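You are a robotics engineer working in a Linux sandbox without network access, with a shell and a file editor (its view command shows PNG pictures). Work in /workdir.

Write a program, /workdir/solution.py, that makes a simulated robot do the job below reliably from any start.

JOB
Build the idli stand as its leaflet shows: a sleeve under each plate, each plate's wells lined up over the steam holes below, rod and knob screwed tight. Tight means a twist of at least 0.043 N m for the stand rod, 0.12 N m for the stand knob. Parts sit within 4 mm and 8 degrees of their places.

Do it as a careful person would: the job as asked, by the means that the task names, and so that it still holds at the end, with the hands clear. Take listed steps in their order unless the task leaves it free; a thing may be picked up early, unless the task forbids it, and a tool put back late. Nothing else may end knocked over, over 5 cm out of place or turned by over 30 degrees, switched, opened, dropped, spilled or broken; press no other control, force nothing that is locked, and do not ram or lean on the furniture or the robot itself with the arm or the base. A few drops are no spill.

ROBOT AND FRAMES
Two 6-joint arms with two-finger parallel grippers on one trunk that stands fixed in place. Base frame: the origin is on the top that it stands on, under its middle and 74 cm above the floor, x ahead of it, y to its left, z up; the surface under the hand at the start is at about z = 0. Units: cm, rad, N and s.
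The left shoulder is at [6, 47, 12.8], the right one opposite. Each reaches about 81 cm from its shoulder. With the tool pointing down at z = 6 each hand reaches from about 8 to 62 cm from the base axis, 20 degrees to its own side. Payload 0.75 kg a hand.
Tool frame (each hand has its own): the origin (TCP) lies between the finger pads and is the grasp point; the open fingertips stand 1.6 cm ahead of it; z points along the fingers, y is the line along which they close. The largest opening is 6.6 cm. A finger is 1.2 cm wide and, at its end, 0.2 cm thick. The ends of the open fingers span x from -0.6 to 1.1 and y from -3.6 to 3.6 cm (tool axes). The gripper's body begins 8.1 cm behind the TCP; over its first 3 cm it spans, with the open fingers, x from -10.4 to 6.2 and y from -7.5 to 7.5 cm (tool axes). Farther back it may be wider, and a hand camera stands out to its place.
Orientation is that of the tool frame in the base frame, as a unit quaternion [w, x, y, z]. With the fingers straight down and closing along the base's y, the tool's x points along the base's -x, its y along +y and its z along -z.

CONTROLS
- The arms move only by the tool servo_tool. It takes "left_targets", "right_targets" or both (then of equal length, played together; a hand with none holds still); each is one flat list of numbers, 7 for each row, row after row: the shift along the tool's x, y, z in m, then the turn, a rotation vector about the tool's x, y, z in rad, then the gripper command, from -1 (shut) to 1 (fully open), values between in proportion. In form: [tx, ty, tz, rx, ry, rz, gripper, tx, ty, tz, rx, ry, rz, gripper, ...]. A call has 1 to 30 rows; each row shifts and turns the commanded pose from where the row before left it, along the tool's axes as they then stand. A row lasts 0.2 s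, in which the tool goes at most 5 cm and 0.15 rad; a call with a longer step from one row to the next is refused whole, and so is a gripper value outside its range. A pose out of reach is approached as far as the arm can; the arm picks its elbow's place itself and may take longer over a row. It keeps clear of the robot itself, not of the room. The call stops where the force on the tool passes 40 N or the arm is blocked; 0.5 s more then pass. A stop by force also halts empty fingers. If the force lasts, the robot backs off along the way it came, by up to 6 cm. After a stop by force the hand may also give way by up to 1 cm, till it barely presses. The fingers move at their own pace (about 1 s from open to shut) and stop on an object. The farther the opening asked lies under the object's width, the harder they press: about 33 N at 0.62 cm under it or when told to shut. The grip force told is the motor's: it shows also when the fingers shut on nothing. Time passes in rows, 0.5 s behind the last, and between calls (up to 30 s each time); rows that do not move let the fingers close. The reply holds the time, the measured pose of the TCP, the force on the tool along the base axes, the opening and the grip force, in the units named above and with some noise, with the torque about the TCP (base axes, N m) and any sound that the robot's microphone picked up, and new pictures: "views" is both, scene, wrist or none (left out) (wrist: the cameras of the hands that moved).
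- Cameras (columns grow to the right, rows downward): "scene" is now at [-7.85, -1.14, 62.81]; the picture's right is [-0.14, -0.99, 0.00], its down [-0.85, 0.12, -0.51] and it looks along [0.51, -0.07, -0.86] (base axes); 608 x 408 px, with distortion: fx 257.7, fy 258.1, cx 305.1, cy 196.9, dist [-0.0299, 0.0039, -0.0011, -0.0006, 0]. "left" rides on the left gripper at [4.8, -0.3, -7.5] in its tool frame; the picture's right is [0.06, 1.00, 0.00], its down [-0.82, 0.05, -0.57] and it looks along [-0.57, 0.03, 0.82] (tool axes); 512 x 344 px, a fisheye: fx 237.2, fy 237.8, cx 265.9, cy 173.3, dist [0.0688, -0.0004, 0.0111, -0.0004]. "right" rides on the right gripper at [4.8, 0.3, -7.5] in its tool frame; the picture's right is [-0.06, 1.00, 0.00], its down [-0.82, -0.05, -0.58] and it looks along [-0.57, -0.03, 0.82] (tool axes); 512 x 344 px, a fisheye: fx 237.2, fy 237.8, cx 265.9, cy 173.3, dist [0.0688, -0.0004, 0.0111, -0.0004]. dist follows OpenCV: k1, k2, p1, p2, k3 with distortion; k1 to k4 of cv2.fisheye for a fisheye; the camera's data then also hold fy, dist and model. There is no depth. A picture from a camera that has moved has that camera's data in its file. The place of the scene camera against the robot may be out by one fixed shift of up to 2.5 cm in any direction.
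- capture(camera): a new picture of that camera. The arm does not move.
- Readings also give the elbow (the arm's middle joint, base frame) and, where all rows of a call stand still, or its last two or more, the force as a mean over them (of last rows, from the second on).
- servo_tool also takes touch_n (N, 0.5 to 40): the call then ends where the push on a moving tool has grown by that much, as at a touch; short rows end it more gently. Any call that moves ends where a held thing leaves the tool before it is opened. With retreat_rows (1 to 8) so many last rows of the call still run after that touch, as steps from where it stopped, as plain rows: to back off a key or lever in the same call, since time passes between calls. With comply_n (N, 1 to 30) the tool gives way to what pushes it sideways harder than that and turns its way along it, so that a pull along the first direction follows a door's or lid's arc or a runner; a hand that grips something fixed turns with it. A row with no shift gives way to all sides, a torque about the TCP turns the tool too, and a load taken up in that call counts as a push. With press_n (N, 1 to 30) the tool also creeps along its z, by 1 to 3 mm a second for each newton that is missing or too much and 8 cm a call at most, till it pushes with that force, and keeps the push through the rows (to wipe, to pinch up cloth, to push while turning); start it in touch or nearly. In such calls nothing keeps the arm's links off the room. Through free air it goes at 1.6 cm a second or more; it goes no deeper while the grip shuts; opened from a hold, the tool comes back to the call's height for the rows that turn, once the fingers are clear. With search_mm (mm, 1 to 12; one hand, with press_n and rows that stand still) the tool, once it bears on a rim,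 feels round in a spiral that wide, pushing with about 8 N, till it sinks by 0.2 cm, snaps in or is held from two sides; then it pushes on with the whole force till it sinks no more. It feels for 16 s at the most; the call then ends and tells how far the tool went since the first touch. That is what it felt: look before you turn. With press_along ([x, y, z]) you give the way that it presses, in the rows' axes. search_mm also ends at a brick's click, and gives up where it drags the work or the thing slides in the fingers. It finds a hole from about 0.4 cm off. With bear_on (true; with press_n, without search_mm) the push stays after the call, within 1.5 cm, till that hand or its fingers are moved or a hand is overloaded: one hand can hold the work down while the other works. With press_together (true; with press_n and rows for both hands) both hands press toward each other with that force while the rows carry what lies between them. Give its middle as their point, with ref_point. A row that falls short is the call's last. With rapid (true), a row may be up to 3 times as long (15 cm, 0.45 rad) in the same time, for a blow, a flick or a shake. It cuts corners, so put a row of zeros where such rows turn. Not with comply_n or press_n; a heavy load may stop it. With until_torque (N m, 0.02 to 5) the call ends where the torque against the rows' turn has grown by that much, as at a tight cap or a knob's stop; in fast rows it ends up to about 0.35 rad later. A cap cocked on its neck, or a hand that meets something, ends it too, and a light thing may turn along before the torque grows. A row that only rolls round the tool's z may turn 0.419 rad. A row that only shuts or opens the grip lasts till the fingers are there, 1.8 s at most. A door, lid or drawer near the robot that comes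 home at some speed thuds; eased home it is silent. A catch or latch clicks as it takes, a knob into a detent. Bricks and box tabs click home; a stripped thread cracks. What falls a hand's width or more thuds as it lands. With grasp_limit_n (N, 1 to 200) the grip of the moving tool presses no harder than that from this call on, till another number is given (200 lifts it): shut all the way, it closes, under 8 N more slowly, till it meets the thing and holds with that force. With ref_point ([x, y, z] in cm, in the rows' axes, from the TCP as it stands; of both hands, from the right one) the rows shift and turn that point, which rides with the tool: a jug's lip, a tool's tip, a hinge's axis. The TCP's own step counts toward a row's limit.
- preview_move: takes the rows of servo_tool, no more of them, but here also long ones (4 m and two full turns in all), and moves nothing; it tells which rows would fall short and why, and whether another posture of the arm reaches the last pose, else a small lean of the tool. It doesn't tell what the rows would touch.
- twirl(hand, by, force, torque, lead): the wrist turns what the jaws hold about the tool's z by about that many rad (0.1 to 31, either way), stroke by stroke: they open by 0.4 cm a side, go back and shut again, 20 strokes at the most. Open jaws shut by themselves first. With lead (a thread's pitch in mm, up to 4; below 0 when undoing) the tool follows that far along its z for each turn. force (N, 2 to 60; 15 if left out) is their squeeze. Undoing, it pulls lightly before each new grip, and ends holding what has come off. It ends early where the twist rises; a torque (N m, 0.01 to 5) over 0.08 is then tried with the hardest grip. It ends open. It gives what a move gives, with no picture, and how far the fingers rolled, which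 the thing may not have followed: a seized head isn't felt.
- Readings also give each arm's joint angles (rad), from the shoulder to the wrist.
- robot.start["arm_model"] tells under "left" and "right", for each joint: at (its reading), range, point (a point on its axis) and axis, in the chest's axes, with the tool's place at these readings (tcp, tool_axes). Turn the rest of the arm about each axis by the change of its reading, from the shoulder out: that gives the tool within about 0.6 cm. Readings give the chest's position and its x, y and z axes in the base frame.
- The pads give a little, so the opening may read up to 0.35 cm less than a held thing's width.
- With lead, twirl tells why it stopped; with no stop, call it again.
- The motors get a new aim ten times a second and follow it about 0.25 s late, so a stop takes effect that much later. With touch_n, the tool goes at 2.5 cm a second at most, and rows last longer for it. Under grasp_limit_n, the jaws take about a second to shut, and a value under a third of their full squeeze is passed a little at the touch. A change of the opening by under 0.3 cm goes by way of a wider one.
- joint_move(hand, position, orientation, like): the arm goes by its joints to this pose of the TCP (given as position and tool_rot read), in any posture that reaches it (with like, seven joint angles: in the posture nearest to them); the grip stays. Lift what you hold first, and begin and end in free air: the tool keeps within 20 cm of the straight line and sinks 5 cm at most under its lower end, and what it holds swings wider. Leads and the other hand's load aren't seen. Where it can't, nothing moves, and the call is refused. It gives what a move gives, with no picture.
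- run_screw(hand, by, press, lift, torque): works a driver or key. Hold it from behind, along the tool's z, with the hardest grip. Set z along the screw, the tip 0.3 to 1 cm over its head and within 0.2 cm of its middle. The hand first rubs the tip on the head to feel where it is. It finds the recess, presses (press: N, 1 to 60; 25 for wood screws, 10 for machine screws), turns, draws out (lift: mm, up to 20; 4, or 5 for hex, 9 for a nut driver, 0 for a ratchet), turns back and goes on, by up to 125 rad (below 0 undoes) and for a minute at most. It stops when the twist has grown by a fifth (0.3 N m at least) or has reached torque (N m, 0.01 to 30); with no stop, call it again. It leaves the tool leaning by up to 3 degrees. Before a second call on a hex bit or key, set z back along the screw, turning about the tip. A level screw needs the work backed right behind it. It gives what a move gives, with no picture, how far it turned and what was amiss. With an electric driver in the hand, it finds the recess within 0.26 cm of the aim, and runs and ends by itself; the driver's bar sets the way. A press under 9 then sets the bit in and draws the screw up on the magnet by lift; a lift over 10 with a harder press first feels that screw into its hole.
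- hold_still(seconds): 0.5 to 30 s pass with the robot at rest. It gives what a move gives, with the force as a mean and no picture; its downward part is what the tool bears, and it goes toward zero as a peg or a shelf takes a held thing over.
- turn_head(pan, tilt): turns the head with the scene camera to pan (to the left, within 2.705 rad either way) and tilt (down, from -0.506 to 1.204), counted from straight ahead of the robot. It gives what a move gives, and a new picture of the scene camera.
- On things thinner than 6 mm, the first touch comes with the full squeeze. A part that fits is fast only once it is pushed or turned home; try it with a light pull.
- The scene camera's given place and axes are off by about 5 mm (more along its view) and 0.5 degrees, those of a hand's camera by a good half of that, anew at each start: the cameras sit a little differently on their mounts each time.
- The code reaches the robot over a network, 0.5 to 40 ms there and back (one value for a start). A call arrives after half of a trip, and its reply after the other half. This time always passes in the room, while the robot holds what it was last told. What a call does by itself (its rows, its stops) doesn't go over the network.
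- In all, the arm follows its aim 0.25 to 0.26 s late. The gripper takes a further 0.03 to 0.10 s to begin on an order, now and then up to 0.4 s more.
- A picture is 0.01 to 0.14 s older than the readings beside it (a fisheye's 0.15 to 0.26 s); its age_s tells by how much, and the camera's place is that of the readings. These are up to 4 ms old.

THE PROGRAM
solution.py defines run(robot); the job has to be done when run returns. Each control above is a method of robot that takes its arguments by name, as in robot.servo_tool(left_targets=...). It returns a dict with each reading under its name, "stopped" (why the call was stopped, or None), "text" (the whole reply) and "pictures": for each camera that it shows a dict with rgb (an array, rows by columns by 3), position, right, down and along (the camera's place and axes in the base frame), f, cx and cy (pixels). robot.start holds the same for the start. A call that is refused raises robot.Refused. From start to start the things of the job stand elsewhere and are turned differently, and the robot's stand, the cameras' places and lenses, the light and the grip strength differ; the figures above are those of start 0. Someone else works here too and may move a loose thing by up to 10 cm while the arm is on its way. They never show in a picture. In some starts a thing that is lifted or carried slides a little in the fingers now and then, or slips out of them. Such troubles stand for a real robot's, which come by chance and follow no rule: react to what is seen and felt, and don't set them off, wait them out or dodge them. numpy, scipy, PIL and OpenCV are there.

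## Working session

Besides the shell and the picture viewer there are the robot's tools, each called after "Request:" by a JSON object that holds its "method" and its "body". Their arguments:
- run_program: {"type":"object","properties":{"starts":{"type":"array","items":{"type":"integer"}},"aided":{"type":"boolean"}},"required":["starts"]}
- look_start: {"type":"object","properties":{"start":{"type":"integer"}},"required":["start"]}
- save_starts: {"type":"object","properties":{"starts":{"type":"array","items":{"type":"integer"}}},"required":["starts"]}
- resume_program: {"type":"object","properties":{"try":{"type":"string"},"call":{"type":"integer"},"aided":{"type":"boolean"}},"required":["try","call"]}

Start 0 reads:
time_s: 0.0
left_position: [34.34, 23.75, 23.14]
left_tool_rot: [-0.005, 0.002, 1.0, 0.004]
left_contact_force: [1.1, 0.0, 0.9]
left_moment: [-0.03, 0.0, 0.0]
left_grip_width: 6.59
left_grip_force: 0.0
left_joint angles: [0.688, 0.033, 0.0, 1.52, 0.0, 1.602, 0.684]
left_elbow: [11.39, 42.61, 42.6]
right_position: [27.43, -8.88, 26.43]
right_tool_rot: [-0.005, -0.002, 1.0, -0.005]
right_contact_force: [0.7, -0.2, 0.9]
right_moment: [0.03, -0.05, 0.03]
right_grip_width: 6.59
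right_grip_force: 0.1
right_joint angles: [1.058, 0.309, 0.0, 1.031, 0.003, 1.815, 1.052]
right_elbow: [13.31, -34.09, 39.61]
chest position: [-0.01, 0.0, 12.78]
chest axes: [[1.0, -0.0002, 0.0], [0.0002, 1.0, 0.0], [0.0, 0.0, 1.0]]
head pan, tilt: [-0.14, 1.031]
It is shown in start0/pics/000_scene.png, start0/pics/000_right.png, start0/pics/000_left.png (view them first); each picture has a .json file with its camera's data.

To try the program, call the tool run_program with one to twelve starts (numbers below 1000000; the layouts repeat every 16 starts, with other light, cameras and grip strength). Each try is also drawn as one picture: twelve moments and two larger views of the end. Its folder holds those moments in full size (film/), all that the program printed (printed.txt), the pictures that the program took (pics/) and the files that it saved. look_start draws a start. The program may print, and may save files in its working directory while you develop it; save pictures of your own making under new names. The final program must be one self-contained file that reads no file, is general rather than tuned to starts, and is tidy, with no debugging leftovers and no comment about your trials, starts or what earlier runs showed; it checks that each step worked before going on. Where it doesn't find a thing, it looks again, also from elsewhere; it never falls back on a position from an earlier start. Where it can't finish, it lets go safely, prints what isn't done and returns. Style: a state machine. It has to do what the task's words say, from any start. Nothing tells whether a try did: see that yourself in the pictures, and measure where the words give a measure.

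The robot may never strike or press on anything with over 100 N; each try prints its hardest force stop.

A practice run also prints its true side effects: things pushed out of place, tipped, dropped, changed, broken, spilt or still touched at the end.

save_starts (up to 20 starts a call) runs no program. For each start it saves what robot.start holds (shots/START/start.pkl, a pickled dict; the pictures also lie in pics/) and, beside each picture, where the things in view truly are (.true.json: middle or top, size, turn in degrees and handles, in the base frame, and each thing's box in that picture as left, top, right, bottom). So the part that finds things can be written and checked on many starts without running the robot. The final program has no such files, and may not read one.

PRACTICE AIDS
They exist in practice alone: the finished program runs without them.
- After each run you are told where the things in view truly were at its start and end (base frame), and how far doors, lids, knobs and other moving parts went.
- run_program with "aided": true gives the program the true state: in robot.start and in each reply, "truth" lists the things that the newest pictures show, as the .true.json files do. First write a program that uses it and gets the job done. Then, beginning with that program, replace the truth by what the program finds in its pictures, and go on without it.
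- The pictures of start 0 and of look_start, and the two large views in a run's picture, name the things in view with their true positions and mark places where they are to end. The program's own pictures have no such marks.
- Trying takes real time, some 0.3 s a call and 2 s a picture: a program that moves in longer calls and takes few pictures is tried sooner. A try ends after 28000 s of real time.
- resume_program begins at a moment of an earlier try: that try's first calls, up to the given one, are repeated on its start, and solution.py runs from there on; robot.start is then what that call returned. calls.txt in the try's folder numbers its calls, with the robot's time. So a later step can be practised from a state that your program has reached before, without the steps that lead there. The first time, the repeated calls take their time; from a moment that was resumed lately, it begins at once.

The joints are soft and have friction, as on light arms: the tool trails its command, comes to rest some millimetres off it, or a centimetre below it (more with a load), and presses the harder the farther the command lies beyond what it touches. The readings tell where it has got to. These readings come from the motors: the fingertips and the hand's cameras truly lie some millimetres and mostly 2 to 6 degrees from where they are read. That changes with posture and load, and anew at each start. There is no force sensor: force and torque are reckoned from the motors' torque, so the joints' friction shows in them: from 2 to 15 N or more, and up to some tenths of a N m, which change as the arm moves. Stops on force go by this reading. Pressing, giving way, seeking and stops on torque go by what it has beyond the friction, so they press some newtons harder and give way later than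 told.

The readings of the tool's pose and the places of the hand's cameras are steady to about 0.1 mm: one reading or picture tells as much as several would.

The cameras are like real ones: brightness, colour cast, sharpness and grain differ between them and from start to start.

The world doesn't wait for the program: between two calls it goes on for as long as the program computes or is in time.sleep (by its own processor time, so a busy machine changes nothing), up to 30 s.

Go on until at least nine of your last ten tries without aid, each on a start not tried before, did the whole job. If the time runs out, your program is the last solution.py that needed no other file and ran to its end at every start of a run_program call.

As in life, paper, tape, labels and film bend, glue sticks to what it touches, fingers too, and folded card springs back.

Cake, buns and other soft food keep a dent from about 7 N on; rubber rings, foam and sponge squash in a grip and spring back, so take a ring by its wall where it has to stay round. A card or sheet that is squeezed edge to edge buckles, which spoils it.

```bash
cd /workdir; ls -laR . | head -50; cat start0/pics/*.json; nproc; python3 -c "import cv2, scipy, numpy; print(cv2.__version__, scipy.__version__, numpy.__version__)"
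```

```text
.:
total 16
drwxr-xr-x  4 agent agent 4096 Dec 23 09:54 .
drwxr-xr-x 22 root  root  4096 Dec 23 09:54 ..
drwxr-xr-x  2 agent agent 4096 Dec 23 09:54 pics
drwxr-xr-x  3 agent agent 4096 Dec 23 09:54 start0

./pics:
total 8
drwxr-xr-x 2 agent agent 4096 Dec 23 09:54 .
drwxr-xr-x 4 agent agent 4096 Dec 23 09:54 ..

./start0:
total 12
drwxr-xr-x 3 agent agent 4096 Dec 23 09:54 .
drwxr-xr-x 4 agent agent 4096 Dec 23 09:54 ..
drwxr-xr-x 2 agent agent 4096 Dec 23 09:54 pics

./start0/pics:
total 932
drwxr-xr-x 2 agent agent   4096 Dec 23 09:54 .
drwxr-xr-x 3 agent agent   4096 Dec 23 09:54 ..
-rw-r--r-- 1 agent agent    271 Jan  1  1970 000_left.json
-rw-r--r-- 1 agent agent 245607 Jan  1  1970 000_left.png
-rw-r--r-- 1 agent agent    274 Jan  1  1970 000_right.json
-rw-r--r-- 1 agent agent 293282 Jan  1  1970 000_right.png
-rw-r--r-- 1 agent agent    272 Jan  1  1970 000_scene.json
-rw-r--r-- 1 agent agent 390509 Jan  1  1970 000_scene.png
{"position": [29.72, 23.36, 30.64], "right": [-0.057, 0.9983, 0.0079], "down": [0.8233, 0.0426, 0.5661], "along": [0.5647, 0.0388, -0.8243], "f": 237.2, "cx": 265.9, "cy": 173.3, "fy": 237.8, "dist": [0.0688, -0.0004, 0.0111, -0.0004], "model": "fisheye", "age_s": 0.198}{"position": [22.76, -8.52, 33.92], "right": [0.0554, 0.9984, -0.0133], "down": [0.8229, -0.0382, 0.5669], "along": [0.5654, -0.0423, -0.8237], "f": 237.2, "cx": 265.9, "cy": 173.3, "fy": 237.8, "dist": [0.0688, -0.0004, 0.0111, -0.0004], "model": "fisheye", "age_s": 0.203}{"position": [-7.85, -1.14, 62.81], "right": [-0.1395, -0.9902, 0.0], "down": [-0.85, 0.1197, -0.513], "along": [0.508, -0.0716, -0.8584], "f": 257.7, "cx": 305.1, "cy": 196.9, "fy": 258.1, "dist": [-0.0299, 0.0039, -0.0011, -0.0006, 0], "model": "radial", "age_s": 0.037}2
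4.12.0 1.16.1 2.3.5
```

View /workdir/start0/pics/000_scene.png

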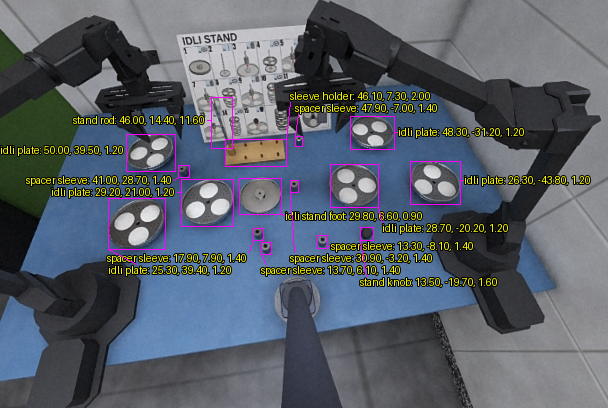

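View /workdir/start0/pics/000_right.png

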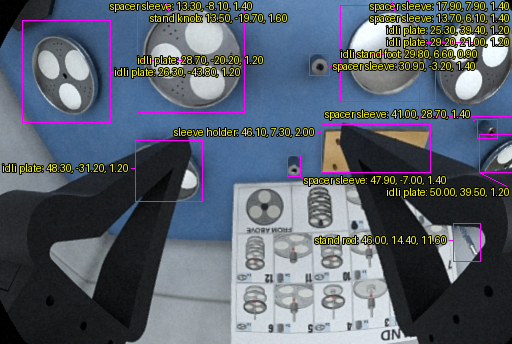

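View /workdir/start0/pics/000_left.png

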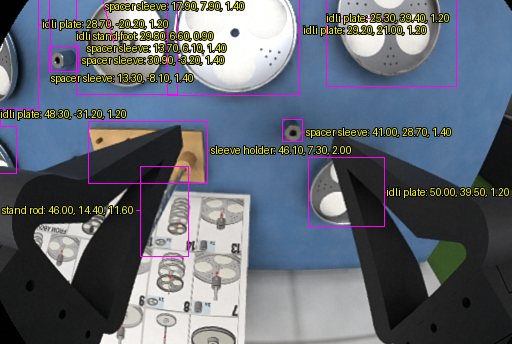

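Request:
{"method": "save_starts", "body": {"starts": [0,1,2,3,4,5,6,7,8,9,10,11,12,13,14,15]}}

```text
shots/0: start.pkl, pics/000_scene.true.json, pics/000_right.true.json, pics/000_left.true.json
shots/1: start.pkl, pics/000_scene.true.json, pics/000_right.true.json, pics/000_left.true.json
shots/2: start.pkl, pics/000_scene.true.json, pics/000_right.true.json, pics/000_left.true.json
shots/3: start.pkl, pics/000_scene.true.json, pics/000_right.true.json, pics/000_left.true.json
shots/4: start.pkl, pics/000_scene.true.json, pics/000_right.true.json, pics/000_left.true.json
shots/5: start.pkl, pics/000_scene.true.json, pics/000_right.true.json, pics/000_left.true.json
shots/6: start.pkl, pics/000_scene.true.json, pics/000_right.true.json, pics/000_left.true.json
shots/7: start.pkl, pics/000_scene.true.json, pics/000_right.true.json, pics/000_left.true.json
shots/8: start.pkl, pics/000_scene.true.json, pics/000_right.true.json, pics/000_left.true.json
shots/9: start.pkl, pics/000_scene.true.json, pics/000_right.true.json, pics/000_left.true.json
shots/10: start.pkl, pics/000_scene.true.json, pics/000_right.true.json, pics/000_left.true.json
shots/11: start.pkl, pics/000_scene.true.json, pics/000_right.true.json, pics/000_left.true.json
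shots/12: start.pkl, pics/000_scene.true.json, pics/000_right.true.json, pics/000_left.true.json
shots/13: start.pkl, pics/000_scene.true.json, pics/000_right.true.json, pics/000_left.true.json
shots/14: start.pkl, pics/000_scene.true.json, pics/000_right.true.json, pics/000_left.true.json
shots/15: start.pkl, pics/000_scene.true.json, pics/000_right.true.json, pics/000_left.true.json
```

Request:
{"method": "look_start", "body": {"start": 1}}

```text
time_s: 0.0
left_position: [35.12, 2.67, 20.76]
left_tool_rot: [-0.005, 0.003, 1.0, 0.007]
left_contact_force: [-1.1, 0.2, -0.5]
left_moment: [0.0, -0.01, -0.04]
left_grip_width: 6.6
left_grip_force: 0.1
left_joint angles: [0.99, 0.791, 0.0, 0.403, 0.002, 1.965, 0.983]
left_elbow: [19.99, 25.7, 29.72]
right_position: [38.93, -38.13, 24.89]
right_tool_rot: [-0.007, 0.0, 1.0, -0.003]
right_contact_force: [0.5, 0.2, 0.0]
right_moment: [0.01, -0.01, -0.01]
right_grip_width: 6.6
right_grip_force: 0.1
right_joint angles: [0.265, -0.051, 0.0, 1.56, -0.002, 1.646, 0.264]
right_elbow: [10.31, -45.81, 43.1]
chest position: [0.01, 0.01, 12.81]
chest axes: [[1.0, -0.0002, 0.0], [0.0002, 1.0, 0.0], [0.0, 0.0, 1.0]]
head pan, tilt: [-0.271, 0.927]
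pictures: runs/002_start1/pics/000_scene.png, runs/002_start1/pics/000_right.png, runs/002_start1/pics/000_left.png
```

```bash
cd /workdir; cat shots/0/pics/000_scene.true.json; echo; ls shots/0/pics; python3 -c "
import pickle
s=pickle.load(open('shots/0/start.pkl','rb'))
for k,v in s.items():
    if k=='pictures':
        for c,p in v.items(): print(c,{a:(b if a!='rgb' else b.shape) for a,b in p.items()})
    else: print(k,':',v)
"
```

```text
{"time_s": 0.0, "things": [{"name": "idli stand foot", "centre": [29.8, 6.6, 0.9], "size": [11.6, 11.6, 1.8], "yaw": -90.0, "tilt": 0, "foot_top_z": [0.0, 1.8], "box": [239, 178, 281, 214]}, {"name": "spacer sleeve", "centre": [30.9, -3.2, 1.4], "size": [2.2, 2.2, 2.8], "yaw": -56.0, "tilt": 0, "foot_top_z": [0.0, 2.8], "box": [290, 180, 298, 192]}, {"name": "idli plate", "centre": [29.2, 21.0, 1.2], "size": [14.0, 14.0, 2.4], "yaw": -90.0, "tilt": 0, "foot_top_z": [0.0, 2.4], "box": [181, 179, 233, 226]}, {"name": "spacer sleeve", "centre": [17.9, 7.9, 1.4], "size": [2.2, 2.2, 2.8], "yaw": -7.0, "tilt": 0, "foot_top_z": [0.0, 2.8], "box": [253, 228, 263, 240]}, {"name": "idli plate", "centre": [28.7, -20.2, 1.2], "size": [14.0, 14.0, 2.4], "yaw": -68.0, "tilt": 0, "foot_top_z": [0.0, 2.4], "box": [330, 164, 378, 207]}, {"name": "spacer sleeve", "centre": [41.0, 28.7, 1.4], "size": [2.2, 2.2, 2.8], "yaw": -178.0, "tilt": 0, "foot_top_z": [0.0, 2.8], "box": [178, 165, 189, 177]}, {"name": "idli plate", "centre": [25.3, 39.4, 1.2], "size": [14.0, 14.0, 2.4], "yaw": -17.0, "tilt": 0, "foot_top_z": [0.0, 2.4], "box": [108, 198, 165, 249]}, {"name": "spacer sleeve", "centre": [13.3, -8.1, 1.4], "size": [2.2, 2.2, 2.8], "yaw": -135.0, "tilt": 0, "foot_top_z": [0.0, 2.8], "box": [317, 235, 327, 248]}, {"name": "idli plate", "centre":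 [26.3, -43.8, 1.2], "size": [14.0, 14.0, 2.4], "yaw": 135.0, "tilt": 0, "foot_top_z": [0.0, 2.4], "box": [410, 161, 460, 204]}, {"name": "spacer sleeve", "centre": [47.9, -7.0, 1.4], "size": [2.2, 2.2, 2.8], "yaw": 36.0, "tilt": 0, "foot_top_z": [0.0, 2.8], "box": [295, 136, 302, 146]}, {"name": "idli plate", "centre": [50.0, 39.5, 1.2], "size": [14.0, 14.0, 2.4], "yaw": -3.0, "tilt": 0, "foot_top_z": [0.0, 2.4], "box": [126, 134, 175, 171]}, {"name": "spacer sleeve", "centre": [13.7, 6.1, 1.4], "size": [2.2, 2.2, 2.8], "yaw": -176.0, "tilt": 0, "foot_top_z": [0.0, 2.8], "box": [261, 242, 271, 254]}, {"name": "idli plate", "centre": [48.3, -31.2, 1.2], "size": [14.0, 14.0, 2.4], "yaw": 93.0, "tilt": 0, "foot_top_z": [0.0, 2.4], "box": [350, 116, 394, 149]}, {"name": "stand rod", "centre": [46.0, 14.4, 11.6], "size": [0.8, 0.8, 21.1], "yaw": -91.0, "tilt": 1, "foot_top_z": [1.0, 22.1], "box": [211, 97, 232, 148]}, {"name": "stand knob", "centre": [13.5, -19.7, 1.6], "size": [3.0, 3.0, 3.2], "yaw": 64.0, "tilt": 0, "foot_top_z": [0.0, 3.2], "box": [360, 227, 373, 240]}, {"name": "sleeve holder", "centre": [46.1, 7.3, 2.0], "size": [18.5, 8.4, 4.0], "yaw": -91.0, "tilt": 0, "foot_top_z": [0.0, 4.0], "box": [225, 139, 286, 166]}]}
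000_left.json
000_left.png
000_left.true.json
000_right.json
000_right.png
000_right.true.json
000_scene.json
000_scene.png
000_scene.true.json
stopped : None
text : time_s: 0.0
left_position: [34.34, 23.75, 23.14]
left_tool_rot: [-0.005, 0.002, 1.0, 0.004]
left_contact_force: [1.1, 0.0, 0.9]
left_moment: [-0.03, 0.0, 0.0]
left_grip_width: 6.59
left_grip_force: 0.0
left_joint angles: [0.688, 0.033, 0.0, 1.52, 0.0, 1.602, 0.684]
left_elbow: [11.39, 42.61, 42.6]
right_position: [27.43, -8.88, 26.43]
right_tool_rot: [-0.005, -0.002, 1.0, -0.005]
right_contact_force: [0.7, -0.2, 0.9]
right_moment: [0.03, -0.05, 0.03]
right_grip_width: 6.59
right_grip_force: 0.1
right_joint angles: [1.058, 0.309, 0.0, 1.031, 0.003, 1.815, 1.052]
right_elbow: [13.31, -34.09, 39.61]
chest position: [-0.01, 0.0, 12.78]
chest axes: [[1.0, -0.0002, 0.0], [0.0002, 1.0, 0.0], [0.0, 0.0, 1.0]]
head pan, tilt: [-0.14, 1.031]
time_s : 0.0
left_position : [34.34, 23.75, 23.14]
left_tool_rot : [-0.005, 0.002, 1.0, 0.004]
left_contact_force : [1.1, 0.0, 0.9]
left_moment : [-0.03, 0.0, 0.0]
left_grip_width : 6.59
left_grip_force : 0.0
left_joint angles : [0.688, 0.033, 0.0, 1.52, 0.0, 1.602, 0.684]
left_elbow : [11.39, 42.61, 42.6]
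right_position : [27.43, -8.88, 26.43]
right_tool_rot : [-0.005, -0.002, 1.0, -0.005]
right_contact_force : [0.7, -0.2, 0.9]
right_moment : [0.03, -0.05, 0.03]
right_grip_width : 6.59
right_grip_force : 0.1
right_joint angles : [1.058, 0.309, 0.0, 1.031, 0.003, 1.815, 1.052]
right_elbow : [13.31, -34.09, 39.61]
chest position : [-0.01, 0.0, 12.78]
chest axes : [[1.0, -0.0002, 0.0], [0.0002, 1.0, 0.0], [0.0, 0.0, 1.0]]
head pan, tilt : [-0.14, 1.031]
scene {'position': array([-7.85, -1.14, 62.81]), 'right': array([-0.1395, -0.9902,  0.    ]), 'down': array([-0.85  ,  0.1197, -0.513 ]), 'along': array([ 0.508 , -0.0716, -0.8584]), 'f': 257.7, 'cx': 305.1, 'cy': 196.9, 'fy': 258.1, 'dist': array([-0.0299,  0.0039, -0.0011, -0.0006,  0.    ]), 'model': 'radial', 'age_s': 0.037, 'rgb': (408, 608, 3)}
right {'position': array([22.76, -8.52, 33.92]), 'right': array([ 0.0554,  0.9984, -0.0133]), 'down': array([ 0.8229, -0.0382,  0.5669]), 'along': array([ 0.5654, -0.0423, -0.8237]), 'f': 237.2, 'cx': 265.9, 'cy': 173.3, 'fy': 237.8, 'dist': array([ 0.0688, -0.0004,  0.0111, -0.0004]), 'model': 'fisheye', 'age_s': 0.203, 'rgb': (344, 512, 3)}
left {'position': array([29.72, 23.36, 30.64]), 'right': array([-0.057 ,  0.9983,  0.0079]), 'down': array([0.8233, 0.0426, 0.5661]), 'along': array([ 0.5647,  0.0388, -0.8243]), 'f': 237.2, 'cx': 265.9, 'cy': 173.3, 'fy': 237.8, 'dist': array([ 0.0688, -0.0004,  0.0111, -0.0004]), 'model': 'fisheye', 'age_s': 0.198, 'rgb': (344, 512, 3)}
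arm_model : {'left': {'at': [0.68714, 0.03299, 0.0, 1.52088, 0.00035, 1.60204, 0.68382], 'range': [[-3.05433, 3.05433], [-1.81514, 1.22173], [0.0, 0.0], [0.03491, 3.10669], [-3.05433, 3.05433], [-1.8326, 2.19911], [-3.05433, 3.05433]], 'point': [[6.0, 47.0, -4.8], [6.0, 47.0, 0.0], [6.0, 47.0, 0.0], [11.37, 42.6, 29.79], [26.83, 29.91, 30.13], [34.56, 23.57, 30.3], [34.44, 23.66, 19.83]], 'axis': [[0.0, 0.0, -1.0], [0.6343, 0.7731, 0.0], [0.0, 0.0, 0.0], [0.6343, 0.7731, 0.0], [-0.773, 0.6342, -0.0169], [0.6343, 0.7731, -0.0004], [0.0113, -0.0087, 0.9999]], 'slides': [False, False, False, False, False, False, False], 'tcp': [34.34, 23.75, 10.33], 'tool_axes': [[-0.9999, 0.0025, 0.0105], [0.0026, 1.0, 0.0087], [-0.0105, 0.0087, -0.9999]]}, 'right': {'at': [1.05732, 0.30927, 0.0, 1.03166, 0.00384, 1.81549, 1.05296], 'range': [[-3.05433, 3.05433], [-1.81514, 1.22173], [0.0, 0.0], [0.03491, 3.10669], [-3.05433, 3.05433], [-1.8326, 2.19911], [-3.05433, 3.05433]], 'point': [[6.0, -47.0, -4.8], [6.0, -47.0, 0.0], [6.0, -47.0, 0.0], [13.27, -34.1, 26.77], [22.84, -17.14, 31.32], [27.62, -8.66, 33.6], [27.51, -8.78, 23.13]], 'axis': [[0.0, 0.0, 1.0], [-0.871, 0.4913, 0.0], [0.0, 0.0, 0.0], [-0.871, 0.4913, 0.0], [0.4784, 0.8481, 0.2277], [-0.8714, 0.4905, 0.0038], [-0.0106, -0.0111, -0.9999]], 'slides': [False, False, False, False, False, False, False], 'tcp': [27.42, -8.88, 13.63], 'tool_axes': [[-0.9999, -0.0043, 0.0099], [-0.0044, 0.9999, -0.0111], [-0.0098, -0.0111, -0.9999]]}}
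```

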